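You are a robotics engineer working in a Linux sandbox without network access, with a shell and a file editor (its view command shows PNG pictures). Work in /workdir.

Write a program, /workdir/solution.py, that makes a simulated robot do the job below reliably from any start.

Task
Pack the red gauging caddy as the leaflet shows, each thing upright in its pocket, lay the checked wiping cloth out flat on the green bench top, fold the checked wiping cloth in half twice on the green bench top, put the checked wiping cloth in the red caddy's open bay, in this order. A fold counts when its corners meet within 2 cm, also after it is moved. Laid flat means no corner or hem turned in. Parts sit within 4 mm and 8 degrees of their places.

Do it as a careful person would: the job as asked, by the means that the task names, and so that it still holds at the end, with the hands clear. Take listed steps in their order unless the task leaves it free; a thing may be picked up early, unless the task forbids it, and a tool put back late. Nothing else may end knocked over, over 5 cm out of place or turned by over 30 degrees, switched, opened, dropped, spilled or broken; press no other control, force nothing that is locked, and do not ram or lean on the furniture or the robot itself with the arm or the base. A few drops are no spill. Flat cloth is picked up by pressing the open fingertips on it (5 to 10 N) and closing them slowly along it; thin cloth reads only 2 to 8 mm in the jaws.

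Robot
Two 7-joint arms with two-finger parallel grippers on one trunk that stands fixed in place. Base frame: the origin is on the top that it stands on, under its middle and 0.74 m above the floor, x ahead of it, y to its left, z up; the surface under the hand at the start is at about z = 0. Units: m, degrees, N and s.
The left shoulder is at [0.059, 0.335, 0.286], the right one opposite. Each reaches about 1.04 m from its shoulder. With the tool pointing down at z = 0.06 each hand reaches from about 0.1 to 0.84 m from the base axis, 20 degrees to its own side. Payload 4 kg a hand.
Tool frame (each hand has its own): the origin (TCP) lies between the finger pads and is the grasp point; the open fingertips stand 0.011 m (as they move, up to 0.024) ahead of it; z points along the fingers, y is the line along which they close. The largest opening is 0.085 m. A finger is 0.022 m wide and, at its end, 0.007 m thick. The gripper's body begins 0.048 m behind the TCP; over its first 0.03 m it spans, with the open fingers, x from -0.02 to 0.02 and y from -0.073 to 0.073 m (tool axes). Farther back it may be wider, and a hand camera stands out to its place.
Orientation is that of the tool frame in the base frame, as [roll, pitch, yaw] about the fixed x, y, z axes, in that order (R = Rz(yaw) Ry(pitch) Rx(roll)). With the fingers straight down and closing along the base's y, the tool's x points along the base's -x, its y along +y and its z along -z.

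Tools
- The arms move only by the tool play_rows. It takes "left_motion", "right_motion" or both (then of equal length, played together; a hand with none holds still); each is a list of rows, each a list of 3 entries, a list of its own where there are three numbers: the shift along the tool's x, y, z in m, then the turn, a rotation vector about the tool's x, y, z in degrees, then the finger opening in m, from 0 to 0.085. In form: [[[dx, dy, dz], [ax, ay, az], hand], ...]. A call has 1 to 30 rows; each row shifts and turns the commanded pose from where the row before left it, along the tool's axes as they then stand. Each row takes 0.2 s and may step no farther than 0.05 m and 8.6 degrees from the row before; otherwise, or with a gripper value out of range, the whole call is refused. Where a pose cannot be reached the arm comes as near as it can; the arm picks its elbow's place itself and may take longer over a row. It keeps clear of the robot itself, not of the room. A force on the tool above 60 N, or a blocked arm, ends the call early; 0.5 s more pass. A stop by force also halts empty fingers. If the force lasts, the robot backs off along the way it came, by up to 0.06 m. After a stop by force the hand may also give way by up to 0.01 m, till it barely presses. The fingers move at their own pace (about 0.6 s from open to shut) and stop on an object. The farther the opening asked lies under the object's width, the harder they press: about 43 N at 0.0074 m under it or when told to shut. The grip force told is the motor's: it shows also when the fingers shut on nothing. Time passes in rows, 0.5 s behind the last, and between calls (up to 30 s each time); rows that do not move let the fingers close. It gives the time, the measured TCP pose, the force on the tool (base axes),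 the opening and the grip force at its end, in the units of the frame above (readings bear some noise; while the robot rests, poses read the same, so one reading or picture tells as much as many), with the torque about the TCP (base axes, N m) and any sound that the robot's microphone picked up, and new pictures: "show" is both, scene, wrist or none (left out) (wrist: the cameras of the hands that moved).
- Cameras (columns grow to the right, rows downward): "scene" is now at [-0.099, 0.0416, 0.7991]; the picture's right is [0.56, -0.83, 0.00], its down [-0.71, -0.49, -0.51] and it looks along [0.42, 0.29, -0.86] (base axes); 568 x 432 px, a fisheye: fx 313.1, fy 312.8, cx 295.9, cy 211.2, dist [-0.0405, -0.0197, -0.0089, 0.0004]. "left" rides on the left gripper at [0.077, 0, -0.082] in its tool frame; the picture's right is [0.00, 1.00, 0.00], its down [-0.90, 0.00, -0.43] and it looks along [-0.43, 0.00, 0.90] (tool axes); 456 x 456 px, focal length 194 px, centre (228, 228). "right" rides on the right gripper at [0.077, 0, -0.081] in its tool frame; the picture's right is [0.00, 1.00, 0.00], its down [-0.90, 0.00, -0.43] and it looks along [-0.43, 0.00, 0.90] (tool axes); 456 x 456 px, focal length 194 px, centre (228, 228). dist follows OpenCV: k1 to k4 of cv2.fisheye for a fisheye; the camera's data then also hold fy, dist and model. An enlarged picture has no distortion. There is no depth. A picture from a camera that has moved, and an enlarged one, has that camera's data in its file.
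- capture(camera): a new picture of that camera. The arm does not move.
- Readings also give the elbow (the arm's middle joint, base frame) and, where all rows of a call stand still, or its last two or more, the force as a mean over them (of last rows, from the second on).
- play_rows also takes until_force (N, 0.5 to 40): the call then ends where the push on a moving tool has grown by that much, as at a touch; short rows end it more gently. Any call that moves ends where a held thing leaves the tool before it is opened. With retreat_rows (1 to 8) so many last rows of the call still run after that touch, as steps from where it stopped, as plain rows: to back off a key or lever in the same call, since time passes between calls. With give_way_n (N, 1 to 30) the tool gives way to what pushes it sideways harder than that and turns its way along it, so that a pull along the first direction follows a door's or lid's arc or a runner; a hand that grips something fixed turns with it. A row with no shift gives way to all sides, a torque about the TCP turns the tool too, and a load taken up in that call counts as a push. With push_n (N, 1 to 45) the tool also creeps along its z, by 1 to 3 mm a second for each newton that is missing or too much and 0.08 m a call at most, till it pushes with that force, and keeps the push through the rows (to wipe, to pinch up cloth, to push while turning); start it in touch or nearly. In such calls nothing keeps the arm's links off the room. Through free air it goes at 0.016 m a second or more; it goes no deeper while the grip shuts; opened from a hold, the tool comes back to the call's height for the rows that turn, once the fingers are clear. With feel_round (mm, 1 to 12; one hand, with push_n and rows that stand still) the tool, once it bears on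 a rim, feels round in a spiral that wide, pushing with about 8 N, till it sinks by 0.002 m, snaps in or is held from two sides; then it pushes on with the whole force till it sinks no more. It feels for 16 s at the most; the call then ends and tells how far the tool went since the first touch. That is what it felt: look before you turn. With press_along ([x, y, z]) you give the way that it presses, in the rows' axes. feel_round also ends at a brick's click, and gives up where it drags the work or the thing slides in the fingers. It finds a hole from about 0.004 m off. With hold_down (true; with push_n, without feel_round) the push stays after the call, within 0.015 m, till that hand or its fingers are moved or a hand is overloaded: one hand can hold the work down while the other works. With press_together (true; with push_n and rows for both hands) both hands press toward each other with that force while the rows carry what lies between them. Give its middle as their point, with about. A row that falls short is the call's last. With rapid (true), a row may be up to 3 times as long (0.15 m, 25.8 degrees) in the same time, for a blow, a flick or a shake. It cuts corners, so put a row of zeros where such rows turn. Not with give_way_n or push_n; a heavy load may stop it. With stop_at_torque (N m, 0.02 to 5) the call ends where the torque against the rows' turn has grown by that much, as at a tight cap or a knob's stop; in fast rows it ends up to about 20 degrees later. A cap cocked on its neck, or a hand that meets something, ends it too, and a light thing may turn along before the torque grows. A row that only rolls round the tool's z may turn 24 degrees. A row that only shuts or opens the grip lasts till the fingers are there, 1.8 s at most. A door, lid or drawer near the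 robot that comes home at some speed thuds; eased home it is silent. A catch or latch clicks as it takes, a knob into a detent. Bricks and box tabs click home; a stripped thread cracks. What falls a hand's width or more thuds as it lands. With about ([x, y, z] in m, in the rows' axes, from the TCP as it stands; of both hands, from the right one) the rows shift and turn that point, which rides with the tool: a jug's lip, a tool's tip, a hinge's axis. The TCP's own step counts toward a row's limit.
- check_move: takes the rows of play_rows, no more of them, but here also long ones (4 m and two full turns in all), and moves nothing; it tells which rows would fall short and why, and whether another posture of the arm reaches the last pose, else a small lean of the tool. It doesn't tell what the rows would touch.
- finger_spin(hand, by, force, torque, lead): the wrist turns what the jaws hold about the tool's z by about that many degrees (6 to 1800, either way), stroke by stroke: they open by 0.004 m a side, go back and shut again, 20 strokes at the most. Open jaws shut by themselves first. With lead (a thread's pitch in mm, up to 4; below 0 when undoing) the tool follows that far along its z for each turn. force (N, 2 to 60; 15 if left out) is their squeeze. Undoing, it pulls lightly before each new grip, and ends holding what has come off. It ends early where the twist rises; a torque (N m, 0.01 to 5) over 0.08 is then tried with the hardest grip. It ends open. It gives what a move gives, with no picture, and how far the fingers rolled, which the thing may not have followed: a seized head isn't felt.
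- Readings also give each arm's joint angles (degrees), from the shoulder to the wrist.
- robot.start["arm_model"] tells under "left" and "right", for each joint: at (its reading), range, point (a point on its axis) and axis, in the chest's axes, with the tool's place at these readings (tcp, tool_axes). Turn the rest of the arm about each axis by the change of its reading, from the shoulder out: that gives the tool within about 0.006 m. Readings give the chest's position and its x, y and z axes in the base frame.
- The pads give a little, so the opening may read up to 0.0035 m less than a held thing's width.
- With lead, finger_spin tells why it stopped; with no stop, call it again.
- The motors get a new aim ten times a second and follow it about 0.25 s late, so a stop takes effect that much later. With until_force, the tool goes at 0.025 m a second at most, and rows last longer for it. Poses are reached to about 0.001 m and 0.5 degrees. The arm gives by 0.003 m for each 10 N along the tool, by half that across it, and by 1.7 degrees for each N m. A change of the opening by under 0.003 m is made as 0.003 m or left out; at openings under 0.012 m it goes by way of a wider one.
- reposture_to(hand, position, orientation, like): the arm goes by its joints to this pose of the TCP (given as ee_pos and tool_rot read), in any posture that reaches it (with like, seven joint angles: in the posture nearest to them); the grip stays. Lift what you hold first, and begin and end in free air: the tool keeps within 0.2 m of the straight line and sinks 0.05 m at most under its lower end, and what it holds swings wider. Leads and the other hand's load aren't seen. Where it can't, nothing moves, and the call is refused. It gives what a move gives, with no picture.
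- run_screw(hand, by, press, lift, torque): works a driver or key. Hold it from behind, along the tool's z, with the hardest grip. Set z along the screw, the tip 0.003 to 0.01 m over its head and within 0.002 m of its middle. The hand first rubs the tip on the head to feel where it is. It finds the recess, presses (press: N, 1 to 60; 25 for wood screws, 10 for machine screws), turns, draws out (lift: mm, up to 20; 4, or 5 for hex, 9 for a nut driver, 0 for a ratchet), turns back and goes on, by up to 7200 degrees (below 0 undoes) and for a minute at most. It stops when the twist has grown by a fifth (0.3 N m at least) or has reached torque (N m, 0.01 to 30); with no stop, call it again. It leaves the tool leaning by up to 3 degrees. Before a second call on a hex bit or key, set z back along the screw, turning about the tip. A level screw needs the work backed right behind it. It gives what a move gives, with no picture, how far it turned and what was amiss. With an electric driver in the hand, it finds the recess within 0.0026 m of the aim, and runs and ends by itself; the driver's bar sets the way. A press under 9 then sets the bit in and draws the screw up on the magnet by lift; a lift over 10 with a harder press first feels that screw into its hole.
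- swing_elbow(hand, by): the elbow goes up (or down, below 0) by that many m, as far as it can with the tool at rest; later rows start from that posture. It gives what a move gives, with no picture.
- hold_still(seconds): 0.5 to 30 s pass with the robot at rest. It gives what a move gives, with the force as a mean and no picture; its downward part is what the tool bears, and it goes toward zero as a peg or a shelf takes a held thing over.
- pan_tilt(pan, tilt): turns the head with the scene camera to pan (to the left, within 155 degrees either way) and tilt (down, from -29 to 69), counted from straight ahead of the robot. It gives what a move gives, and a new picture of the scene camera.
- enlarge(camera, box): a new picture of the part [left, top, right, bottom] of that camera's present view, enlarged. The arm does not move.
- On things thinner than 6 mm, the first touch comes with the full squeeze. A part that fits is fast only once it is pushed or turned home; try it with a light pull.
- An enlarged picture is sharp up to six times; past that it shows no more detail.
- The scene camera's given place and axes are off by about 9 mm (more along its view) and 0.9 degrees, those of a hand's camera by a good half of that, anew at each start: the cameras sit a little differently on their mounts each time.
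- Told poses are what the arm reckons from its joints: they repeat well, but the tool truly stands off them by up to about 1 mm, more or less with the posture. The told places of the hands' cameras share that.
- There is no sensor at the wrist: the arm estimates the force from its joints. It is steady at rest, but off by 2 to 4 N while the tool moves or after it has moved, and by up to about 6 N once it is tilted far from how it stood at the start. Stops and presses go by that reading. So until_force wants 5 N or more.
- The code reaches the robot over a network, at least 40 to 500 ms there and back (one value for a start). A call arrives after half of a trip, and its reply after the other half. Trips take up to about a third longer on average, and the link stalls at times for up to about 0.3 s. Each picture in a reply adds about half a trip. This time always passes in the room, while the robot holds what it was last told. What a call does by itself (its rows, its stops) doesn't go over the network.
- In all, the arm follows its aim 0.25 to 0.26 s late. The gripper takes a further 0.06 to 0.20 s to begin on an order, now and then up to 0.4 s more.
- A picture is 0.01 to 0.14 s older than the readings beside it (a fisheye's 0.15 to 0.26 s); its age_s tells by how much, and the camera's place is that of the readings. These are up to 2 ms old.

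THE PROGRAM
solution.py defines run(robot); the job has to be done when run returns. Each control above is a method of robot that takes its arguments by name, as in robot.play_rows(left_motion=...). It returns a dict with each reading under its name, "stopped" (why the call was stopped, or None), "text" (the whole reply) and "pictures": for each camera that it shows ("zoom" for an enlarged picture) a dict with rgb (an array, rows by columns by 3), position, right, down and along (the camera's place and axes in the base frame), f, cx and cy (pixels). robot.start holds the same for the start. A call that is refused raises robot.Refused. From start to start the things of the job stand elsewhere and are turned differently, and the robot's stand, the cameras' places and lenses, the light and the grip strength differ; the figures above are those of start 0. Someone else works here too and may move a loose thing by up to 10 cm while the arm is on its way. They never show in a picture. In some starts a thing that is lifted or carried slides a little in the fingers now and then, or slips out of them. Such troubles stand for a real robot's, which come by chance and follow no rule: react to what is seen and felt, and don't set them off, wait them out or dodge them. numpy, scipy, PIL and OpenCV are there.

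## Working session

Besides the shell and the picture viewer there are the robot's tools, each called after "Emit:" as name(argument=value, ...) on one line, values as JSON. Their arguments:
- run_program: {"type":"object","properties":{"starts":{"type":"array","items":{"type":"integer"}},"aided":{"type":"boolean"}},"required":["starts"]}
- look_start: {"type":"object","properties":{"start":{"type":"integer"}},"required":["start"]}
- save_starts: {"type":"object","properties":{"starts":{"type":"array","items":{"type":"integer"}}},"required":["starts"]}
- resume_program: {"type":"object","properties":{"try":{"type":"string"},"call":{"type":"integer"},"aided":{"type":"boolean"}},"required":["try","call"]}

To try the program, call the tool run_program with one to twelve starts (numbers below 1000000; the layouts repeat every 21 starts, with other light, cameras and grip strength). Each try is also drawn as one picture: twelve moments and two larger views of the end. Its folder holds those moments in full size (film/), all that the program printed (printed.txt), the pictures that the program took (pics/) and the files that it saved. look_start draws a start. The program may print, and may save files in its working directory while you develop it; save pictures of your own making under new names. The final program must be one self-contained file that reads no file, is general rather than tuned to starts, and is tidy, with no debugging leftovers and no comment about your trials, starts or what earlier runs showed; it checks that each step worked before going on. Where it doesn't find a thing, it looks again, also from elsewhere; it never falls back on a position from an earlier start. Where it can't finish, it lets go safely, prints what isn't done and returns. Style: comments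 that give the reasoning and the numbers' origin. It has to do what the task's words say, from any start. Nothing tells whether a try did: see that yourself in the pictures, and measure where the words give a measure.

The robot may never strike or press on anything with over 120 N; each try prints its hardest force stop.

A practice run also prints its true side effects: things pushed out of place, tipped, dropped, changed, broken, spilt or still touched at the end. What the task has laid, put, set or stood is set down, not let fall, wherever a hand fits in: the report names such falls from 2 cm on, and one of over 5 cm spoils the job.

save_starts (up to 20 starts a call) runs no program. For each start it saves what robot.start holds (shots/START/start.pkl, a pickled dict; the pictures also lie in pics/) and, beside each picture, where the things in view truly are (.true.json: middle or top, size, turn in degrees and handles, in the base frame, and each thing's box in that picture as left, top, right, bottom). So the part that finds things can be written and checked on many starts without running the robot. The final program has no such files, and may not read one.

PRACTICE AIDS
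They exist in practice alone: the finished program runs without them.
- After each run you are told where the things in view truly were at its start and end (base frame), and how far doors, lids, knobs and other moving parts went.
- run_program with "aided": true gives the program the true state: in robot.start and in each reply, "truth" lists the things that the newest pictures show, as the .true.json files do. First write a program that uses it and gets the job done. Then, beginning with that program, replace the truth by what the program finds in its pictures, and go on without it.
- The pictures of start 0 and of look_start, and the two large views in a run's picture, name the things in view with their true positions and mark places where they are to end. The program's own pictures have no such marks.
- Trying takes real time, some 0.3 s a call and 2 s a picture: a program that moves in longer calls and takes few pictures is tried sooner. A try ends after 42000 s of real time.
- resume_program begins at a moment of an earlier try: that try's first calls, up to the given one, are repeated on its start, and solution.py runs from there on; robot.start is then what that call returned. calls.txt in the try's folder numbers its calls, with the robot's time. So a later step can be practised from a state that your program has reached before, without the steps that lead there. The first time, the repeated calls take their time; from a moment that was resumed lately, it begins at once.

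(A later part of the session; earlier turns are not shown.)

```bash
cd /workdir; cut -c1-230 runs/026_start68/log.txt
```

```text
 23.9 calibrate [_ _ _] (270.5,361.8,0.0 y44.8) [0.004 0.004 0.008 0.008 0.008 0.008] -> [-1.8,-3.1,2.2,-4.2,-0.5,0.8 (269.6,374.4,0.0 y45.0) 0.9462]
 42.0 calibrate [_ _ _] (269.6,374.4,0.0 y45.0) [0.004 0.004 0.008 0.008 0.008 0.008] -> [0.5,-1.4,0.9,5.9,-13.3,1.0 (268.2,374.4,0.0 y45.1) 0.9989]
 42.0 calibrate [_] (268.2,374.4,0.0 y45.1) [0.006 0.006 0.012 0.012 0.012 0.012] True -> [-1.5,-2.0,-3.8,5.0,-8.3,-0.6 (268.2,374.4,0.0 y45.1) 1]
 50.6 survey [('bottle', '0.5,-0.3'), ('bottle', '1.1,-0.5'), ('p tape', '1.1,0.7'), ('te tub', '1.0,-0.0'), ('te tub', '0.4,0.7'), ('weight', '1.1,0.4'), (' torch', '0.6,0.6'), ('ometer', '313.2,195.1')] missing [] (586.5,188.5,0
 50.6 plan 0 -> [<dip bottle 147.5,233.7,0.0> G(right tip42 sl7 tilt15 270>255 m11.9)]
 56.4 confirm True err before 0.5,-0.3 after 1.3,-0.7
 61.2    #36 right  148.1,230.7,65.7 w 59.2 F [-0.8 -0.6  0.3] None
 64.7    TRUE dip bottle 147.0,234.0,48.0 > 148.0,234.0,159.0 tilt 0 yaw -48.0 foot 0.111
 64.7 take <dip bottle 148.3,233.3,0.0> G(right tip42 sl7 tilt15 270>255 m11.9) -> True
 67.9    TRUE dip bottle 148.0,234.0,159.0 > 410.0,328.0,157.0 tilt 1 yaw -63.0 foot 0.109
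 67.9 locate_caddy (268.2,374.4,0.0 y45.1) 0 0.015 -> [(269.8,373.8,0.0 y45.0) 0.5275]
 67.9   held w 45.9 aim 410.3,325.1,69.9
 69.6    TRUE dip bottle 410.0,328.0,157.0 > 411.0,328.0,103.0 tilt 1 yaw -63.0 foot 0.055
 72.7    TRUE dip bottle 411.0,328.0,103.0 > 411.0,329.0,56.0 tilt 0 yaw -63.0 foot 0.008
 72.7    #43 right  410.6,325.1,73.4 w 45.9 F [ 1.1 -0.5 -1.2] stopped in row 3 (right hand): the force on the tool changed by as much as was asked; the commanded pose now lies on the row's line, as far along as t
 72.7 put_in G(right tip42 sl7 tilt15 270>255 m11.9) 0 -> True
 77.0 is_seated right 0 -> True
 77.0 plan 1 -> [<dip bottle 49.0,225.6,0.0> G(right tip42 sl7 tilt-15 30>15 m12.7)]
 83.2 confirm True err before 2.0,-0.4 after 0.7,-0.3
 88.2    #54 right  44.8,224.4,65.3 w 58.8 F [ 1.3  0.2 -0.2] None
 91.9    TRUE dip bottle 47.0,226.0,48.0 > 47.0,225.0,159.0 tilt 0 yaw 63.0 foot 0.111
 91.9 take <dip bottle 47.7,225.7,0.0> G(right tip42 sl7 tilt-15 30>15 m12.7) -> True
 95.5    TRUE dip bottle 411.0,329.0,56.0 > 367.0,285.0,157.0 tilt 0 yaw 48.0 foot 0.11
 95.5    TRUE dip bottle 367.0,285.0,157.0 > 411.0,328.0,56.0 tilt 0 yaw -63.0 foot 0.008
 95.5    TRUE dip bottle 411.0,328.0,56.0 > 367.0,285.0,157.0 tilt 0 yaw 48.0 foot 0.11
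 95.5    TRUE dip bottle 367.0,285.0,157.0 > 411.0,328.0,56.0 tilt 0 yaw -63.0 foot 0.008
 95.5    TRUE dip bottle 411.0,328.0,56.0 > 367.0,285.0,158.0 tilt 0 yaw 49.0 foot 0.11
 95.5    TRUE dip bottle 367.0,285.0,158.0 > 411.0,328.0,56.0 tilt 0 yaw -63.0 foot 0.008
 95.5 locate_caddy (268.2,374.4,0.0 y45.1) 1 0.015 -> [(269.4,373.4,0.0 y45.1) 0.7163]
 95.5   held w 45.1 aim 364.4,283.3,69.9
 97.2    TRUE dip bottle 411.0,328.0,56.0 > 367.0,284.0,103.0 tilt 0 yaw 48.0 foot 0.055
 97.2    TRUE dip bottle 367.0,284.0,103.0 > 411.0,328.0,56.0 tilt 0 yaw -63.0 foot 0.008
 99.9    TRUE dip bottle 411.0,328.0,56.0 > 368.0,285.0,56.0 tilt 0 yaw 49.0 foot 0.008
 99.9    TRUE dip bottle 368.0,285.0,56.0 > 411.0,328.0,56.0 tilt 0 yaw -63.0 foot 0.008
 99.9    #61 right  365.1,284.3,79.6 w 45.1 F [ 0.4  0.  -0.6] stopped in row 3 (right hand): the force on the tool changed by as much as was asked; the commanded pose now lies on the row's line, as far along as t
117.2    TRUE dip bottle 411.0,328.0,56.0 > 368.0,283.0,56.0 tilt 1 yaw 50.0 foot 0.008
117.2    TRUE dip bottle 368.0,283.0,56.0 > 411.0,328.0,56.0 tilt 0 yaw -63.0 foot 0.008
117.2    #62 right feel 365.4,281.2,79.9 w 45.1 F [2.3 4.3 5.2] None
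134.0    TRUE dip bottle 411.0,328.0,56.0 > 367.0,285.0,56.0 tilt 1 yaw 50.0 foot 0.008
134.0    TRUE dip bottle 367.0,285.0,56.0 > 411.0,328.0,56.0 tilt 0 yaw -63.0 foot 0.008
134.0    #63 right feel 364.4,284.1,79.9 w 45.1 F [ 7.1 -9.8  8.1] None
134.0 put_in G(right tip42 sl7 tilt-15 30>15 m12.7) 1 -> True
136.0    TRUE dip bottle 411.0,328.0,56.0 > 367.0,284.0,56.0 tilt 0 yaw 50.0 foot 0.008
136.0    TRUE dip bottle 367.0,284.0,56.0 > 411.0,328.0,56.0 tilt 0 yaw -63.0 foot 0.008
137.8    TRUE dip bottle 411.0,328.0,56.0 > 367.0,285.0,56.0 tilt 0 yaw 50.0 foot 0.008
137.8    TRUE dip bottle 367.0,285.0,56.0 > 411.0,328.0,56.0 tilt 0 yaw -63.0 foot 0.008
137.8    SHORT right -7.8,3.8,-5.7 [65.1, 51.1, -10.2, 50.2, 20.0, 71.0, 120.8]
139.3    TRUE dip bottle 411.0,328.0,56.0 > 367.0,285.0,56.0 tilt 0 yaw 50.0 foot 0.008
139.3    TRUE dip bottle 367.0,285.0,56.0 > 411.0,328.0,56.0 tilt 0 yaw -63.0 foot 0.008
139.3    TRUE dip bottle 411.0,328.0,56.0 > 367.0,285.0,56.0 tilt 0 yaw 50.0 foot 0.008
139.3    TRUE dip bottle 367.0,285.0,56.0 > 411.0,328.0,56.0 tilt 0 yaw -63.0 foot 0.008
139.3    TRUE dip bottle 411.0,328.0,56.0 > 367.0,285.0,56.0 tilt 0 yaw 50.0 foot 0.008
139.3    TRUE dip bottle 367.0,285.0,56.0 > 411.0,328.0,56.0 tilt 0 yaw -63.0 foot 0.008
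139.3 is_seated right 1 -> False
139.3 plan 2 -> [<dip tape 94.7,80.4,0.0> G(right tip38 sl7 tilt0 187>135 m8.7)]
146.1    TRUE dip bottle 411.0,328.0,56.0 > 367.0,285.0,56.0 tilt 0 yaw 50.0 foot 0.008
146.1    TRUE dip bottle 367.0,285.0,56.0 > 411.0,328.0,56.0 tilt 0 yaw -63.0 foot 0.008
146.1    TRUE dip bottle 411.0,328.0,56.0 > 367.0,285.0,56.0 tilt 0 yaw 50.0 foot 0.008
146.1    TRUE dip bottle 367.0,285.0,56.0 > 411.0,328.0,56.0 tilt 0 yaw -63.0 foot 0.008
146.1    TRUE dip bottle 411.0,328.0,56.0 > 367.0,285.0,56.0 tilt 0 yaw 50.0 foot 0.008
146.1    TRUE dip bottle 367.0,285.0,56.0 > 411.0,328.0,56.0 tilt 0 yaw -63.0 foot 0.008
146.1 confirm True err before 0.7,0.4 after 1.0,0.1
147.8    TRUE dip bottle 411.0,328.0,56.0 > 367.0,285.0,56.0 tilt 0 yaw 50.0 foot 0.008
147.8    TRUE dip bottle 367.0,285.0,56.0 > 411.0,328.0,56.0 tilt 0 yaw -63.0 foot 0.008
149.8    TRUE dip bottle 411.0,328.0,56.0 > 367.0,285.0,56.0 tilt 0 yaw 50.0 foot 0.008
149.8    TRUE dip bottle 367.0,285.0,56.0 > 411.0,328.0,56.0 tilt 0 yaw -63.0 foot 0.008
149.8    #74 right  95.3,80.6,61.8 w 37.7 F [ 0.1 -0.3 -1.4] None
151.4    TRUE dip bottle 411.0,328.0,56.0 > 367.0,285.0,56.0 tilt 0 yaw 50.0 foot 0.008
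151.4    TRUE dip bottle 367.0,285.0,56.0 > 411.0,328.0,56.0 tilt 0 yaw -63.0 foot 0.008
153.3    TRUE dip bottle 411.0,328.0,56.0 > 367.0,285.0,56.0 tilt 0 yaw 50.0 foot 0.008
153.3    TRUE dip bottle 367.0,285.0,56.0 > 411.0,328.0,56.0 tilt 0 yaw -63.0 foot 0.008
153.3    TRUE dip tape 94.0,80.0,32.0 > 94.0,80.0,143.0 tilt 0 yaw 100.0 foot 0.111
153.3 take <dip tape 95.0,80.1,0.0> G(right tip38 sl7 tilt0 187>135 m8.7) -> True
156.3    TRUE dip bottle 411.0,328.0,56.0 > 367.0,285.0,56.0 tilt 0 yaw 50.0 foot 0.008
156.3    TRUE dip bottle 367.0,285.0,56.0 > 411.0,328.0,56.0 tilt 0 yaw -63.0 foot 0.008
156.3    TRUE dip tape 94.0,80.0,143.0 > 309.0,232.0,142.0 tilt 0 yaw 45.0 foot 0.11
156.3    TRUE dip bottle 411.0,328.0,56.0 > 367.0,285.0,56.0 tilt 0 yaw 50.0 foot 0.008
156.3    TRUE dip bottle 367.0,285.0,56.0 > 411.0,328.0,56.0 tilt 0 yaw -63.0 foot 0.008
156.3    TRUE dip bottle 411.0,328.0,56.0 > 367.0,285.0,56.0 tilt 0 yaw 50.0 foot 0.008
156.3    TRUE dip bottle 367.0,285.0,56.0 > 411.0,328.0,56.0 tilt 0 yaw -63.0 foot 0.008
156.3 locate_caddy (268.2,374.4,0.0 y45.1) 2 0.015 -> [(269.6,374.2,0.0 y44.8) 0.5667]
156.3   held w 24.1 aim 309.5,231.6,65.9
157.9    TRUE dip bottle 411.0,328.0,56.0 > 367.0,285.0,56.0 tilt 0 yaw 50.0 foot 0.008
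157.9    TRUE dip bottle 367.0,285.0,56.0 > 411.0,328.0,56.0 tilt 0 yaw -63.0 foot 0.008
157.9    TRUE dip tape 309.0,232.0,142.0 > 308.0,232.0,87.0 tilt 0 yaw 45.0 foot 0.055
160.9    TRUE dip bottle 411.0,328.0,56.0 > 367.0,285.0,56.0 tilt 0 yaw 50.0 foot 0.008
160.9    TRUE dip bottle 367.0,285.0,56.0 > 411.0,328.0,56.0 tilt 0 yaw -63.0 foot 0.008
160.9    TRUE dip tape 308.0,232.0,87.0 > 309.0,232.0,40.0 tilt 0 yaw 45.0 foot 0.008
160.9    #81 right  309.6,231.7,69.6 w 24.1 F [ 1.7 -0.7 -1.9] stopped in row 3 (right hand): the force on the tool changed by as much as was asked; the commanded pose now lies on the row's line, as far along as t
160.9 put_in G(right tip38 sl7 tilt0 189>135 m8.7) 2 -> True
162.6    TRUE dip bottle 411.0,328.0,56.0 > 367.0,285.0,56.0 tilt 0 yaw 50.0 foot 0.008
162.6    TRUE dip bottle 367.0,285.0,56.0 > 411.0,328.0,56.0 tilt 0 yaw -63.0 foot 0.008
164.2    TRUE dip bottle 411.0,328.0,56.0 > 367.0,285.0,56.0 tilt 0 yaw 50.0 foot 0.008
164.2    TRUE dip bottle 367.0,285.0,56.0 > 411.0,328.0,56.0 tilt 0 yaw -63.0 foot 0.008
165.6    TRUE dip bottle 411.0,328.0,56.0 > 367.0,285.0,56.0 tilt 0 yaw 50.0 foot 0.008
165.6    TRUE dip bottle 367.0,285.0,56.0 > 411.0,328.0,56.0 tilt 0 yaw -63.0 foot 0.008
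165.6    TRUE dip bottle 411.0,328.0,56.0 > 367.0,285.0,56.0 tilt 0 yaw 50.0 foot 0.008
165.6    TRUE dip bottle 367.0,285.0,56.0 > 411.0,328.0,56.0 tilt 0 yaw -63.0 foot 0.008
165.6    TRUE dip bottle 411.0,328.0,56.0 > 367.0,285.0,56.0 tilt 0 yaw 50.0 foot 0.008
165.6    TRUE dip bottle 367.0,285.0,56.0 > 411.0,328.0,56.0 tilt 0 yaw -63.0 foot 0.008
165.6 is_seated right 2 -> True
165.6 plan 3 -> [<water paste tub 100.1,176.8,0.0> G(right tip36 sl7 tilt28 270>210 m10.3)]
170.8    TRUE dip bottle 411.0,328.0,56.0 > 367.0,285.0,56.0 tilt 0 yaw 50.0 foot 0.008
170.8    TRUE dip bottle 367.0,285.0,56.0 > 411.0,328.0,56.0 tilt 0 yaw -63.0 foot 0.008
170.8    TRUE dip bottle 411.0,328.0,56.0 > 367.0,285.0,56.0 tilt 0 yaw 50.0 foot 0.008
170.8    TRUE dip bottle 367.0,285.0,56.0 > 411.0,328.0,56.0 tilt 0 yaw -63.0 foot 0.008
170.8    TRUE dip bottle 411.0,328.0,56.0 > 367.0,285.0,56.0 tilt 0 yaw 50.0 foot 0.008
170.8    TRUE dip bottle 367.0,285.0,56.0 > 411.0,328.0,56.0 tilt 0 yaw -63.0 foot 0.008
170.8 confirm True err before 0.1,-0.2 after 0.5,-0.9
172.8    TRUE dip bottle 411.0,328.0,56.0 > 367.0,285.0,56.0 tilt 0 yaw 50.0 foot 0.008
172.8    TRUE dip bottle 367.0,285.0,56.0 > 411.0,328.0,56.0 tilt 0 yaw -63.0 foot 0.008
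174.4    TRUE dip bottle 411.0,328.0,56.0 > 367.0,285.0,56.0 tilt 0 yaw 50.0 foot 0.008
174.4    TRUE dip bottle 367.0,285.0,56.0 > 411.0,328.0,56.0 tilt 0 yaw -63.0 foot 0.008
174.4    #92 right  100.7,170.0,60.3 w 52.9 F [ 1.  -1.6 -0.1] None
176.0    TRUE dip bottle 411.0,328.0,56.0 > 367.0,285.0,56.0 tilt 0 yaw 50.0 foot 0.008
176.0    TRUE dip bottle 367.0,285.0,56.0 > 411.0,328.0,56.0 tilt 0 yaw -63.0 foot 0.008
177.8    TRUE dip bottle 411.0,328.0,56.0 > 367.0,285.0,56.0 tilt 0 yaw 50.0 foot 0.008
177.8    TRUE dip bottle 367.0,285.0,56.0 > 411.0,328.0,56.0 tilt 0 yaw -63.0 foot 0.008
177.8    TRUE water paste tub 100.0,177.0,26.0 > 99.0,176.0,135.0 tilt 0 yaw -28.0 foot 0.109
177.8 take <water paste tub 100.5,176.1,0.0> G(right tip36 sl7 tilt28 270>210 m10.3) -> True
181.3    TRUE dip bottle 411.0,328.0,56.0 > 367.0,285.0,56.0 tilt 0 yaw 50.0 foot 0.008
181.3    TRUE dip bottle 367.0,285.0,56.0 > 411.0,328.0,56.0 tilt 0 yaw -63.0 foot 0.008
181.3    TRUE water paste tub 99.0,176.0,135.0 > 361.0,382.0,137.0 tilt 0 yaw -88.0 foot 0.11
181.3    TRUE dip bottle 411.0,328.0,56.0 > 367.0,285.0,56.0 tilt 0 yaw 50.0 foot 0.008
181.3    TRUE dip bottle 367.0,285.0,56.0 > 411.0,328.0,56.0 tilt 0 yaw -63.0 foot 0.008
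181.3    TRUE dip bottle 411.0,328.0,56.0 > 367.0,285.0,56.0 tilt 0 yaw 50.0 foot 0.008
181.3    TRUE dip bottle 367.0,285.0,56.0 > 411.0,328.0,56.0 tilt 0 yaw -63.0 foot 0.008
181.3 locate_caddy (268.2,374.4,0.0 y45.1) 3 0.015 -> [(270.2,374.1,0.0 y44.9) 0.4317]
181.3   held w 38.9 aim 355.0,378.7,65.1
182.9    TRUE dip bottle 411.0,328.0,56.0 > 367.0,285.0,56.0 tilt 0 yaw 50.0 foot 0.008
182.9    TRUE dip bottle 367.0,285.0,56.0 > 411.0,328.0,56.0 tilt 0 yaw -63.0 foot 0.008
182.9    TRUE water paste tub 361.0,382.0,137.0 > 360.0,382.0,81.0 tilt 0 yaw -88.0 foot 0.055
184.9    TRUE dip bottle 411.0,328.0,56.0 > 367.0,285.0,56.0 tilt 0 yaw 50.0 foot 0.008
184.9    TRUE dip bottle 367.0,285.0,56.0 > 411.0,328.0,56.0 tilt 0 yaw -63.0 foot 0.008
184.9    TRUE water paste tub 360.0,382.0,81.0 > 360.0,383.0,56.0 tilt 0 yaw -88.0 foot 0.03
184.9    #99 right  355.5,379.0,91.7 w 38.9 F [ 1.6 -0.8 -1.9] stopped in row 2 (right hand): the force on the tool changed by as much as was asked; the commanded pose now lies on the row's line, as far along as t
203.6    TRUE dip bottle 411.0,328.0,56.0 > 367.0,285.0,56.0 tilt 0 yaw 50.0 foot 0.008
203.6    TRUE dip bottle 367.0,285.0,56.0 > 411.0,328.0,56.0 tilt 0 yaw -63.0 foot 0.008
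203.6    TRUE water paste tub 360.0,383.0,56.0 > 360.0,382.0,34.0 tilt 0 yaw -86.0 foot 0.008
203.6    #100 right feel 355.0,378.0,69.2 w 38.9 F [ 4.7 -3.7  8. ] None
220.4    TRUE dip bottle 411.0,328.0,56.0 > 367.0,285.0,56.0 tilt 0 yaw 50.0 foot 0.008
220.4    TRUE dip bottle 367.0,285.0,56.0 > 411.0,328.0,56.0 tilt 0 yaw -63.0 foot 0.008
220.4    #101 right feel 354.7,376.1,68.9 w 38.9 F [ 5.5 -4.6  9. ] None
220.4 put_in G(right tip36 sl7 tilt28 270>210 m10.3) 3 -> True
222.2    TRUE dip bottle 411.0,328.0,56.0 > 367.0,285.0,56.0 tilt 0 yaw 50.0 foot 0.008
222.2    TRUE dip bottle 367.0,285.0,56.0 > 411.0,328.0,56.0 tilt 0 yaw -63.0 foot 0.008
223.6    TRUE dip bottle 411.0,328.0,56.0 > 367.0,285.0,56.0 tilt 0 yaw 50.0 foot 0.008
223.6    TRUE dip bottle 367.0,285.0,56.0 > 411.0,328.0,56.0 tilt 0 yaw -63.0 foot 0.008
223.6    SHORT right -4.7,0.6,-7.3 [86.6, 56.1, 30.8, 59.4, -14.0, 43.2, -30.7]
224.8    TRUE dip bottle 411.0,328.0,56.0 > 367.0,285.0,56.0 tilt 0 yaw 50.0 foot 0.008
224.8    TRUE dip bottle 367.0,285.0,56.0 > 411.0,328.0,56.0 tilt 0 yaw -63.0 foot 0.008
224.8    TRUE dip bottle 411.0,328.0,56.0 > 367.0,285.0,56.0 tilt 0 yaw 50.0 foot 0.008
224.8    TRUE dip bottle 367.0,285.0,56.0 > 411.0,328.0,56.0 tilt 0 yaw -63.0 foot 0.008
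224.8    TRUE dip bottle 411.0,328.0,56.0 > 367.0,285.0,56.0 tilt 0 yaw 50.0 foot 0.008
224.8    TRUE dip bottle 367.0,285.0,56.0 > 411.0,328.0,56.0 tilt 0 yaw -63.0 foot 0.008
224.8 is_seated right 3 -> True
230.6    TRUE dip bottle 411.0,328.0,56.0 > 367.0,285.0,56.0 tilt 0 yaw 50.0 foot 0.008
230.6    TRUE dip bottle 367.0,285.0,56.0 > 411.0,328.0,56.0 tilt 0 yaw -63.0 foot 0.008
230.6 plan 4 -> [<fuel paste tub 273.4,131.7,0.0> G(left tip37 sl7 tilt0 150>255 m12.8)]
236.0    TRUE dip bottle 411.0,328.0,56.0 > 367.0,285.0,56.0 tilt 0 yaw 50.0 foot 0.008
236.0    TRUE dip bottle 367.0,285.0,56.0 > 411.0,328.0,56.0 tilt 0 yaw -63.0 foot 0.008
236.0    TRUE dip bottle 411.0,328.0,56.0 > 367.0,285.0,56.0 tilt 0 yaw 50.0 foot 0.008
236.0    TRUE dip bottle 367.0,285.0,56.0 > 411.0,328.0,56.0 tilt 0 yaw -63.0 foot 0.008
236.0    TRUE dip bottle 411.0,328.0,56.0 > 367.0,285.0,56.0 tilt 0 yaw 50.0 foot 0.008
236.0    TRUE dip bottle 367.0,285.0,56.0 > 411.0,328.0,56.0 tilt 0 yaw -63.0 foot 0.008
236.0 confirm True err before 0.4,0.7 after -0.9,0.2
237.9    TRUE dip bottle 411.0,328.0,56.0 > 367.0,285.0,56.0 tilt 0 yaw 50.0 foot 0.008
237.9    TRUE dip bottle 367.0,285.0,56.0 > 411.0,328.0,56.0 tilt 0 yaw -63.0 foot 0.008
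239.7    TRUE dip bottle 411.0,328.0,56.0 > 367.0,285.0,56.0 tilt 0 yaw 50.0 foot 0.008
239.7    TRUE dip bottle 367.0,285.0,56.0 > 411.0,328.0,56.0 tilt 0 yaw -63.0 foot 0.008
< truncated lines 172-175 >
...    TRUE dip bottle 411.0,328.0,56.0 > 367.0,285.0,56.0 tilt 0 yaw 50.0 foot 0.008
243.2    TRUE dip bottle 367.0,285.0,56.0 > 411.0,328.0,56.0 tilt 0 yaw -63.0 foot 0.008
243.2    TRUE fuel paste tub 273.0,131.0,29.0 > 273.0,131.0,140.0 tilt 0 yaw 74.0 foot 0.111
243.2 take <fuel paste tub 272.1,131.2,0.0> G(left tip37 sl7 tilt0 150>255 m12.8) -> True
247.2    TRUE dip bottle 411.0,328.0,56.0 > 367.0,285.0,56.0 tilt 0 yaw 50.0 foot 0.008
247.2    TRUE dip bottle 367.0,285.0,56.0 > 411.0,328.0,56.0 tilt 0 yaw -63.0 foot 0.008
247.2    TRUE fuel paste tub 273.0,131.0,140.0 > 324.0,345.0,139.0 tilt 0 yaw 179.0 foot 0.11
247.2    TRUE dip bottle 411.0,328.0,56.0 > 367.0,285.0,56.0 tilt 0 yaw 50.0 foot 0.008
247.2    TRUE dip bottle 367.0,285.0,56.0 > 411.0,328.0,56.0 tilt 0 yaw -63.0 foot 0.008
247.2    TRUE dip bottle 411.0,328.0,56.0 > 367.0,285.0,56.0 tilt 0 yaw 50.0 foot 0.008
247.2    TRUE dip bottle 367.0,285.0,56.0 > 411.0,328.0,56.0 tilt 0 yaw -63.0 foot 0.008
247.2 locate_caddy (268.2,374.4,0.0 y45.1) 4 0.015 -> [(268.1,374.5,0.0 y45.2) 0.3804]
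247.2   held w 32.6 aim 323.4,344.8,64.3
248.8    TRUE dip bottle 411.0,328.0,56.0 > 367.0,285.0,56.0 tilt 0 yaw 50.0 foot 0.008
248.8    TRUE dip bottle 367.0,285.0,56.0 > 411.0,328.0,56.0 tilt 0 yaw -63.0 foot 0.008
248.8    TRUE fuel paste tub 324.0,345.0,139.0 > 324.0,346.0,85.0 tilt 0 yaw 180.0 foot 0.056
251.7    TRUE dip bottle 411.0,328.0,56.0 > 367.0,285.0,56.0 tilt 0 yaw 50.0 foot 0.008
251.7    TRUE dip bottle 367.0,285.0,56.0 > 411.0,328.0,56.0 tilt 0 yaw -63.0 foot 0.008
251.7    TRUE fuel paste tub 324.0,346.0,85.0 > 324.0,345.0,37.0 tilt 0 yaw 179.0 foot 0.008
251.7    #120 left  323.3,344.4,68.0 w 32.6 F [0.1 2.4 1.9] stopped in row 3 (left hand): the force on the tool changed by as much as was asked; the commanded pose now lies on the row's line, as far along as th
251.7 put_in G(left tip37 sl7 tilt0 150>255 m12.8) 4 -> True
253.1    TRUE dip bottle 411.0,328.0,56.0 > 367.0,285.0,56.0 tilt 0 yaw 50.0 foot 0.008
253.1    TRUE dip bottle 367.0,285.0,56.0 > 411.0,328.0,56.0 tilt 0 yaw -63.0 foot 0.008
254.5    TRUE dip bottle 411.0,328.0,56.0 > 367.0,285.0,56.0 tilt 0 yaw 50.0 foot 0.008
254.5    TRUE dip bottle 367.0,285.0,56.0 > 411.0,328.0,56.0 tilt 0 yaw -63.0 foot 0.008
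255.9    TRUE dip bottle 411.0,328.0,56.0 > 367.0,285.0,56.0 tilt 0 yaw 50.0 foot 0.008
255.9    TRUE dip bottle 367.0,285.0,56.0 > 411.0,328.0,56.0 tilt 0 yaw -63.0 foot 0.008
255.9    TRUE dip bottle 411.0,328.0,56.0 > 367.0,285.0,56.0 tilt 0 yaw 50.0 foot 0.008
255.9    TRUE dip bottle 367.0,285.0,56.0 > 411.0,328.0,56.0 tilt 0 yaw -63.0 foot 0.008
255.9    TRUE dip bottle 411.0,328.0,56.0 > 367.0,285.0,56.0 tilt 0 yaw 50.0 foot 0.008
255.9    TRUE dip bottle 367.0,285.0,56.0 > 411.0,328.0,56.0 tilt 0 yaw -63.0 foot 0.008
255.9 is_seated left 4 -> True
255.9 plan 5 -> [<dip weight 193.1,179.8,0.0> G(left tip48 sl7 tilt-15 135>195 m13.8)]
261.4    TRUE dip bottle 411.0,328.0,56.0 > 367.0,285.0,56.0 tilt 0 yaw 50.0 foot 0.008
261.4    TRUE dip bottle 367.0,285.0,56.0 > 411.0,328.0,56.0 tilt 0 yaw -63.0 foot 0.008
261.4    TRUE dip bottle 411.0,328.0,56.0 > 367.0,285.0,56.0 tilt 0 yaw 50.0 foot 0.008
261.4    TRUE dip bottle 367.0,285.0,56.0 > 411.0,328.0,56.0 tilt 0 yaw -63.0 foot 0.008
261.4    TRUE dip bottle 411.0,328.0,56.0 > 367.0,285.0,56.0 tilt 0 yaw 50.0 foot 0.008
261.4    TRUE dip bottle 367.0,285.0,56.0 > 411.0,328.0,56.0 tilt 0 yaw -63.0 foot 0.008
261.4 confirm True err before -0.9,-0.2 after -1.2,0.2
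263.5    TRUE dip bottle 411.0,328.0,56.0 > 367.0,285.0,56.0 tilt 0 yaw 50.0 foot 0.008
263.5    TRUE dip bottle 367.0,285.0,56.0 > 411.0,328.0,56.0 tilt 0 yaw -63.0 foot 0.008
266.2    TRUE dip bottle 411.0,328.0,56.0 > 367.0,285.0,56.0 tilt 0 yaw 50.0 foot 0.008
266.2    TRUE dip bottle 367.0,285.0,56.0 > 411.0,328.0,56.0 tilt 0 yaw -63.0 foot 0.008
266.2    #131 left  195.0,176.9,73.7 w 36.3 F [1.  3.  2.9] None
267.6    TRUE dip bottle 411.0,328.0,56.0 > 367.0,285.0,56.0 tilt 0 yaw 50.0 foot 0.008
267.6    TRUE dip bottle 367.0,285.0,56.0 > 411.0,328.0,56.0 tilt 0 yaw -63.0 foot 0.008
269.4    TRUE dip bottle 411.0,328.0,56.0 > 367.0,285.0,56.0 tilt 0 yaw 50.0 foot 0.008
269.4    TRUE dip bottle 367.0,285.0,56.0 > 411.0,328.0,56.0 tilt 0 yaw -63.0 foot 0.008
269.4    TRUE dip weight 194.0,180.0,44.0 > 194.0,180.0,155.0 tilt 1 yaw -113.0 foot 0.111
269.4 take <dip weight 192.8,180.2,0.0> G(left tip48 sl7 tilt-15 135>195 m13.8) -> True
272.7    TRUE dip bottle 411.0,328.0,56.0 > 367.0,285.0,56.0 tilt 0 yaw 50.0 foot 0.008
272.7    TRUE dip bottle 367.0,285.0,56.0 > 411.0,328.0,56.0 tilt 0 yaw -63.0 foot 0.008
272.7    TRUE dip weight 194.0,180.0,155.0 > 287.0,318.0,154.0 tilt 1 yaw -53.0 foot 0.11
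272.7    TRUE dip bottle 411.0,328.0,56.0 > 367.0,285.0,56.0 tilt 0 yaw 50.0 foot 0.008
272.7    TRUE dip bottle 367.0,285.0,56.0 > 411.0,328.0,56.0 tilt 0 yaw -63.0 foot 0.008
272.7    TRUE dip bottle 411.0,328.0,56.0 > 367.0,285.0,56.0 tilt 0 yaw 50.0 foot 0.008
272.7    TRUE dip bottle 367.0,285.0,56.0 > 411.0,328.0,56.0 tilt 0 yaw -63.0 foot 0.008
272.7 locate_caddy (268.2,374.4,0.0 y45.1) 5 0.015 -> [(269.4,374.3,0.0 y44.5) 0.4515]
272.7   held w 21.8 aim 290.2,317.4,78.1
274.4    TRUE dip bottle 411.0,328.0,56.0 > 367.0,285.0,56.0 tilt 0 yaw 50.0 foot 0.008
274.4    TRUE dip bottle 367.0,285.0,56.0 > 411.0,328.0,56.0 tilt 0 yaw -63.0 foot 0.008
274.4    TRUE dip weight 287.0,318.0,154.0 > 286.0,317.0,99.0 tilt 1 yaw -53.0 foot 0.054
277.3    TRUE dip bottle 411.0,328.0,56.0 > 367.0,285.0,56.0 tilt 0 yaw 50.0 foot 0.008
277.3    TRUE dip bottle 367.0,285.0,56.0 > 411.0,328.0,56.0 tilt 0 yaw -63.0 foot 0.008
277.3    TRUE dip weight 286.0,317.0,99.0 > 288.0,317.0,52.0 tilt 0 yaw -53.0 foot 0.008
277.3    #138 left  290.5,317.5,81.3 w 21.8 F [ 0.   1.9 -1.8] stopped in row 3 (left hand): the force on the tool changed by as much as was asked; the commanded pose now lies on the row's line, as far along as th
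277.3 put_in G(left tip48 sl7 tilt-15 135>195 m13.8) 5 -> True
278.7    TRUE dip bottle 411.0,328.0,56.0 > 367.0,285.0,56.0 tilt 0 yaw 50.0 foot 0.008
278.7    TRUE dip bottle 367.0,285.0,56.0 > 411.0,328.0,56.0 tilt 0 yaw -63.0 foot 0.008
280.3    TRUE dip bottle 411.0,328.0,56.0 > 367.0,285.0,56.0 tilt 0 yaw 50.0 foot 0.008
280.3    TRUE dip bottle 367.0,285.0,56.0 > 411.0,328.0,56.0 tilt 0 yaw -63.0 foot 0.008
281.7    TRUE dip bottle 411.0,328.0,56.0 > 367.0,285.0,56.0 tilt 0 yaw 50.0 foot 0.008
281.7    TRUE dip bottle 367.0,285.0,56.0 > 411.0,328.0,56.0 tilt 0 yaw -63.0 foot 0.008
281.7    TRUE dip bottle 411.0,328.0,56.0 > 367.0,285.0,56.0 tilt 0 yaw 50.0 foot 0.008
281.7    TRUE dip bottle 367.0,285.0,56.0 > 411.0,328.0,56.0 tilt 0 yaw -63.0 foot 0.008
281.7    TRUE dip bottle 411.0,328.0,56.0 > 367.0,285.0,56.0 tilt 0 yaw 50.0 foot 0.008
281.7    TRUE dip bottle 367.0,285.0,56.0 > 411.0,328.0,56.0 tilt 0 yaw -63.0 foot 0.008
281.7 is_seated left 5 -> True
281.7 plan 6 -> [<safety torch 227.6,12.6,0.0> G(left tip70 sl7 tilt-15 120>210 m13.6)]
286.1    TRUE dip bottle 411.0,328.0,56.0 > 367.0,285.0,56.0 tilt 0 yaw 50.0 foot 0.008
286.1    TRUE dip bottle 367.0,285.0,56.0 > 411.0,328.0,56.0 tilt 0 yaw -63.0 foot 0.008
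286.1    TRUE dip bottle 411.0,328.0,56.0 > 367.0,285.0,56.0 tilt 0 yaw 50.0 foot 0.008
286.1    TRUE dip bottle 367.0,285.0,56.0 > 411.0,328.0,56.0 tilt 0 yaw -63.0 foot 0.008
286.1    TRUE dip bottle 411.0,328.0,56.0 > 367.0,285.0,56.0 tilt 0 yaw 50.0 foot 0.008
286.1    TRUE dip bottle 367.0,285.0,56.0 > 411.0,328.0,56.0 tilt 0 yaw -63.0 foot 0.008
286.1 confirm False err before 0.6,0.6 after 0.6,0.6
293.0    TRUE dip bottle 411.0,328.0,56.0 > 367.0,285.0,56.0 tilt 0 yaw 50.0 foot 0.008
293.0    TRUE dip bottle 367.0,285.0,56.0 > 411.0,328.0,56.0 tilt 0 yaw -63.0 foot 0.008
293.0    TRUE dip bottle 411.0,328.0,56.0 > 367.0,285.0,56.0 tilt 0 yaw 50.0 foot 0.008
293.0    TRUE dip bottle 367.0,285.0,56.0 > 411.0,328.0,56.0 tilt 0 yaw -63.0 foot 0.008
293.0    TRUE dip bottle 411.0,328.0,56.0 > 367.0,285.0,56.0 tilt 0 yaw 50.0 foot 0.008
293.0    TRUE dip bottle 367.0,285.0,56.0 > 411.0,328.0,56.0 tilt 0 yaw -63.0 foot 0.008
293.0    TRUE dip bottle 411.0,328.0,56.0 > 367.0,285.0,56.0 tilt 0 yaw 50.0 foot 0.008
293.0    TRUE dip bottle 367.0,285.0,56.0 > 411.0,328.0,56.0 tilt 0 yaw -63.0 foot 0.008
293.0    TRUE dip bottle 411.0,328.0,56.0 > 367.0,285.0,56.0 tilt 0 yaw 50.0 foot 0.008
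293.0    TRUE dip bottle 367.0,285.0,56.0 > 411.0,328.0,56.0 tilt 0 yaw -63.0 foot 0.008
293.0    TRUE dip bottle 411.0,328.0,56.0 > 367.0,285.0,56.0 tilt 0 yaw 50.0 foot 0.008
293.0    TRUE dip bottle 367.0,285.0,56.0 > 411.0,328.0,56.0 tilt 0 yaw -63.0 foot 0.008
293.0    TRUE dip bottle 411.0,328.0,56.0 > 367.0,285.0,56.0 tilt 0 yaw 50.0 foot 0.008
293.0    TRUE dip bottle 367.0,285.0,56.0 > 411.0,328.0,56.0 tilt 0 yaw -63.0 foot 0.008
293.0    TRUE dip bottle 411.0,328.0,56.0 > 367.0,285.0,56.0 tilt 0 yaw 50.0 foot 0.008
293.0    TRUE dip bottle 367.0,285.0,56.0 > 411.0,328.0,56.0 tilt 0 yaw -63.0 foot 0.008
293.0    TRUE dip bottle 411.0,328.0,56.0 > 367.0,285.0,56.0 tilt 0 yaw 50.0 foot 0.008
293.0    TRUE dip bottle 367.0,285.0,56.0 > 411.0,328.0,56.0 tilt 0 yaw -63.0 foot 0.008
293.0    TRUE dip bottle 411.0,328.0,56.0 > 367.0,285.0,56.0 tilt 0 yaw 50.0 foot 0.008
293.0    TRUE dip bottle 367.0,285.0,56.0 > 411.0,328.0,56.0 tilt 0 yaw -63.0 foot 0.008
299.4    TRUE dip bottle 411.0,328.0,56.0 > 367.0,285.0,56.0 tilt 0 yaw 50.0 foot 0.008
299.4    TRUE dip bottle 367.0,285.0,56.0 > 411.0,328.0,56.0 tilt 0 yaw -63.0 foot 0.008
299.4    TRUE dip bottle 411.0,328.0,56.0 > 367.0,285.0,56.0 tilt 0 yaw 50.0 foot 0.008
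299.4    TRUE dip bottle 367.0,285.0,56.0 > 411.0,328.0,56.0 tilt 0 yaw -63.0 foot 0.008
303.9    TRUE dip bottle 411.0,328.0,56.0 > 367.0,285.0,56.0 tilt 0 yaw 50.0 foot 0.008
303.9    TRUE dip bottle 367.0,285.0,56.0 > 411.0,328.0,56.0 tilt 0 yaw -63.0 foot 0.008
310.3    TRUE dip bottle 411.0,328.0,56.0 > 367.0,285.0,56.0 tilt 0 yaw 50.0 foot 0.008
310.3    TRUE dip bottle 367.0,285.0,56.0 > 411.0,328.0,56.0 tilt 0 yaw -63.0 foot 0.008
310.3    TRUE dip bottle 411.0,328.0,56.0 > 367.0,285.0,56.0 tilt 0 yaw 50.0 foot 0.008
310.3    TRUE dip bottle 367.0,285.0,56.0 > 411.0,328.0,56.0 tilt 0 yaw -63.0 foot 0.008
316.9    TRUE dip bottle 411.0,328.0,56.0 > 367.0,285.0,56.0 tilt 0 yaw 50.0 foot 0.008
316.9    TRUE dip bottle 367.0,285.0,56.0 > 411.0,328.0,56.0 tilt 0 yaw -63.0 foot 0.008
319.8    TRUE dip bottle 411.0,328.0,56.0 > 367.0,285.0,56.0 tilt 0 yaw 50.0 foot 0.008
319.8    TRUE dip bottle 367.0,285.0,56.0 > 411.0,328.0,56.0 tilt 0 yaw -63.0 foot 0.008
319.8    TRUE dip bottle 411.0,328.0,56.0 > 367.0,285.0,56.0 tilt 0 yaw 50.0 foot 0.008
319.8    TRUE dip bottle 367.0,285.0,56.0 > 411.0,328.0,56.0 tilt 0 yaw -63.0 foot 0.008
322.8    TRUE dip bottle 411.0,328.0,56.0 > 367.0,285.0,56.0 tilt 0 yaw 50.0 foot 0.008
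322.8    TRUE dip bottle 367.0,285.0,56.0 > 411.0,328.0,56.0 tilt 0 yaw -63.0 foot 0.008
326.1    TRUE dip bottle 411.0,328.0,56.0 > 367.0,285.0,56.0 tilt 0 yaw 50.0 foot 0.008
326.1    TRUE dip bottle 367.0,285.0,56.0 > 411.0,328.0,56.0 tilt 0 yaw -63.0 foot 0.008
326.1    TRUE dip bottle 411.0,328.0,56.0 > 367.0,285.0,56.0 tilt 0 yaw 50.0 foot 0.008
326.1    TRUE dip bottle 367.0,285.0,56.0 > 411.0,328.0,56.0 tilt 0 yaw -63.0 foot 0.008
329.6    TRUE dip bottle 411.0,328.0,56.0 > 367.0,285.0,56.0 tilt 0 yaw 50.0 foot 0.008
329.6    TRUE dip bottle 367.0,285.0,56.0 > 411.0,328.0,56.0 tilt 0 yaw -63.0 foot 0.008
334.1    TRUE dip bottle 411.0,328.0,56.0 > 367.0,285.0,56.0 tilt 0 yaw 50.0 foot 0.008
334.1    TRUE dip bottle 367.0,285.0,56.0 > 411.0,328.0,56.0 tilt 0 yaw -63.0 foot 0.008
334.1    TRUE dip bottle 411.0,328.0,56.0 > 367.0,285.0,56.0 tilt 0 yaw 50.0 foot 0.008
334.1    TRUE dip bottle 367.0,285.0,56.0 > 411.0,328.0,56.0 tilt 0 yaw -63.0 foot 0.008
338.5    TRUE dip bottle 411.0,328.0,56.0 > 367.0,285.0,56.0 tilt 0 yaw 50.0 foot 0.008
338.5    TRUE dip bottle 367.0,285.0,56.0 > 411.0,328.0,56.0 tilt 0 yaw -63.0 foot 0.008
343.6    TRUE dip bottle 411.0,328.0,56.0 > 367.0,285.0,56.0 tilt 0 yaw 50.0 foot 0.008
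343.6    TRUE dip bottle 367.0,285.0,56.0 > 411.0,328.0,56.0 tilt 0 yaw -63.0 foot 0.008
343.6    TRUE dip bottle 411.0,328.0,56.0 > 367.0,285.0,56.0 tilt 0 yaw 50.0 foot 0.008
343.6    TRUE dip bottle 367.0,285.0,56.0 > 411.0,328.0,56.0 tilt 0 yaw -63.0 foot 0.008
348.9    TRUE dip bottle 411.0,328.0,56.0 > 367.0,285.0,56.0 tilt 0 yaw 50.0 foot 0.008
348.9    TRUE dip bottle 367.0,285.0,56.0 > 411.0,328.0,56.0 tilt 0 yaw -63.0 foot 0.008
352.7    TRUE dip bottle 411.0,328.0,56.0 > 367.0,285.0,56.0 tilt 0 yaw 50.0 foot 0.008
352.7    TRUE dip bottle 367.0,285.0,56.0 > 411.0,328.0,56.0 tilt 0 yaw -63.0 foot 0.008
352.7    TRUE dip bottle 411.0,328.0,56.0 > 367.0,285.0,56.0 tilt 0 yaw 50.0 foot 0.008
352.7    TRUE dip bottle 367.0,285.0,56.0 > 411.0,328.0,56.0 tilt 0 yaw -63.0 foot 0.008
352.7 survey [(' torch', '0.7,0.6')] missing ['cased thermometer'] (586.5,188.5,0.0 y44.6)
352.7 plan 6 -> [<safety torch 227.7,12.6,0.0> G(right tip70 sl7 tilt0 240>255 m15.4)]
356.2    TRUE dip bottle 411.0,328.0,56.0 > 367.0,285.0,56.0 tilt 0 yaw 50.0 foot 0.008
356.2    TRUE dip bottle 367.0,285.0,56.0 > 411.0,328.0,56.0 tilt 0 yaw -63.0 foot 0.008
356.2    TRUE dip bottle 411.0,328.0,56.0 > 367.0,285.0,56.0 tilt 0 yaw 50.0 foot 0.008
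356.2    TRUE dip bottle 367.0,285.0,56.0 > 411.0,328.0,56.0 tilt 0 yaw -63.0 foot 0.008
356.2    TRUE dip bottle 411.0,328.0,56.0 > 367.0,285.0,56.0 tilt 0 yaw 50.0 foot 0.008
356.2    TRUE dip bottle 367.0,285.0,56.0 > 411.0,328.0,56.0 tilt 0 yaw -63.0 foot 0.008
356.2 confirm True err before 0.7,0.6 after 0.6,-0.7
357.9    TRUE dip bottle 411.0,328.0,56.0 > 367.0,285.0,56.0 tilt 0 yaw 50.0 foot 0.008
357.9    TRUE dip bottle 367.0,285.0,56.0 > 411.0,328.0,56.0 tilt 0 yaw -63.0 foot 0.008
359.9    TRUE dip bottle 411.0,328.0,56.0 > 367.0,285.0,56.0 tilt 0 yaw 50.0 foot 0.008
359.9    TRUE dip bottle 367.0,285.0,56.0 > 411.0,328.0,56.0 tilt 0 yaw -63.0 foot 0.008
359.9    #183 right  227.8,11.1,94.0 w 46.2 F [ 0.8 -0.6 -1.4] None
361.5    TRUE dip bottle 411.0,328.0,56.0 > 367.0,285.0,56.0 tilt 0 yaw 50.0 foot 0.008
361.5    TRUE dip bottle 367.0,285.0,56.0 > 411.0,328.0,56.0 tilt 0 yaw -63.0 foot 0.008
362.8    TRUE dip bottle 411.0,328.0,56.0 > 367.0,285.0,56.0 tilt 0 yaw 50.0 foot 0.008
362.8    TRUE dip bottle 367.0,285.0,56.0 > 411.0,328.0,56.0 tilt 0 yaw -63.0 foot 0.008
362.8    #185 right  227.8,11.2,158.3 w 22.9 F [ 1.  -1.  -2.3] stopped in row 4 (right hand): the held thing left the tool; the commanded pose is now the measured one
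362.8 take <safety torch 227.6,11.3,0.0> G(right tip70 sl7 tilt0 240>255 m15.4) -> True
366.0    TRUE dip bottle 411.0,328.0,56.0 > 367.0,285.0,56.0 tilt 0 yaw 50.0 foot 0.008
366.0    TRUE dip bottle 367.0,285.0,56.0 > 411.0,328.0,56.0 tilt 0 yaw -63.0 foot 0.008
366.0 GIVEUP the safety torch slipped
366.0 real 1072.3611795902252
```

```bash
cd /workdir; for s in 57 58 59 60 61 62 63 64 65 66 67 68; do echo "== $s"; grep -E "GIVEUP|DONE|real|Error|SHORT" runs/026_start$s/log.txt | cut -c1-150 | tail -4; done
```

```text
== 57
156.0    SHORT right -237.5,-50.2,-31.1 [97.5, 36.6, 14.2, 87.6, -10.0, 57.0, -16.8]
157.4    SHORT right -236.6,-50.3,24.1 [97.4, 36.7, 14.3, 87.6, -10.0, 57.1, -17.1]
200.2 GIVEUP the dip tape did not go in
200.2 real 600.2513196468353
== 58
141.8    SHORT right 8.3,-9.5,-9.2 [65.7, 54.8, 14.4, 44.0, -12.7, 67.3, 2.5]
431.8 GIVEUP the dip tape could not be picked up
431.8 real 1241.0258855819702
== 59
233.2    SHORT right -1.4,-1.7,-7.8 [67.0, 43.8, 12.0, 67.7, -17.1, 52.6, 24.9]
959.9 GIVEUP the safety torch could not be picked up
959.9 real 3396.630555868149
== 60
483.6 DONE
483.6 real 1519.1035859584808
== 61
136.7    SHORT left 48.2,27.0,73.4 [63.4, 22.7, -7.3, 91.9, 3.3, 65.6, -4.0]
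507.4 DONE
507.4 real 1595.4383375644684
== 62
220.2    SHORT right -9.2,0.2,-7.6 [75.2, 44.9, 23.2, 66.8, -21.3, 55.1, 11.5]
277.8    SHORT right -6.9,3.0,-5.3 [77.1, 53.8, 7.8, 50.8, 8.4, 81.7, 63.3]
675.8 DONE
675.8 real 2513.544890165329
== 63
391.9 DONE
391.9 real 1149.1198959350586
== 64
171.0 GIVEUP the dip tape slipped
171.0 real 523.7211031913757
== 65
359.5 DONE
359.5 real 1086.7800590991974
== 66
178.8    SHORT right -1.3,-2.5,-7.7 [79.5, 50.2, 25.8, 56.1, -9.3, 65.9, -45.2]
229.2    SHORT right -9.5,-0.3,-7.2 [82.1, 48.5, 32.1, 65.6, -24.8, 70.9, -97.8]
388.4 DONE
388.4 real 1166.6338036060333
== 67
110.0    SHORT left -7.4,-1.0,-3.5 [20.8, 15.1, 23.4, 114.6, -5.4, 53.4, -9.4]
442.8 GIVEUP the safety torch could not be picked up
442.8 real 1447.4447076320648
== 68
137.8    SHORT right -7.8,3.8,-5.7 [65.1, 51.1, -10.2, 50.2, 20.0, 71.0, 120.8]
223.6    SHORT right -4.7,0.6,-7.3 [86.6, 56.1, 30.8, 59.4, -14.0, 43.2, -30.7]
366.0 GIVEUP the safety torch slipped
366.0 real 1072.3611795902252
```

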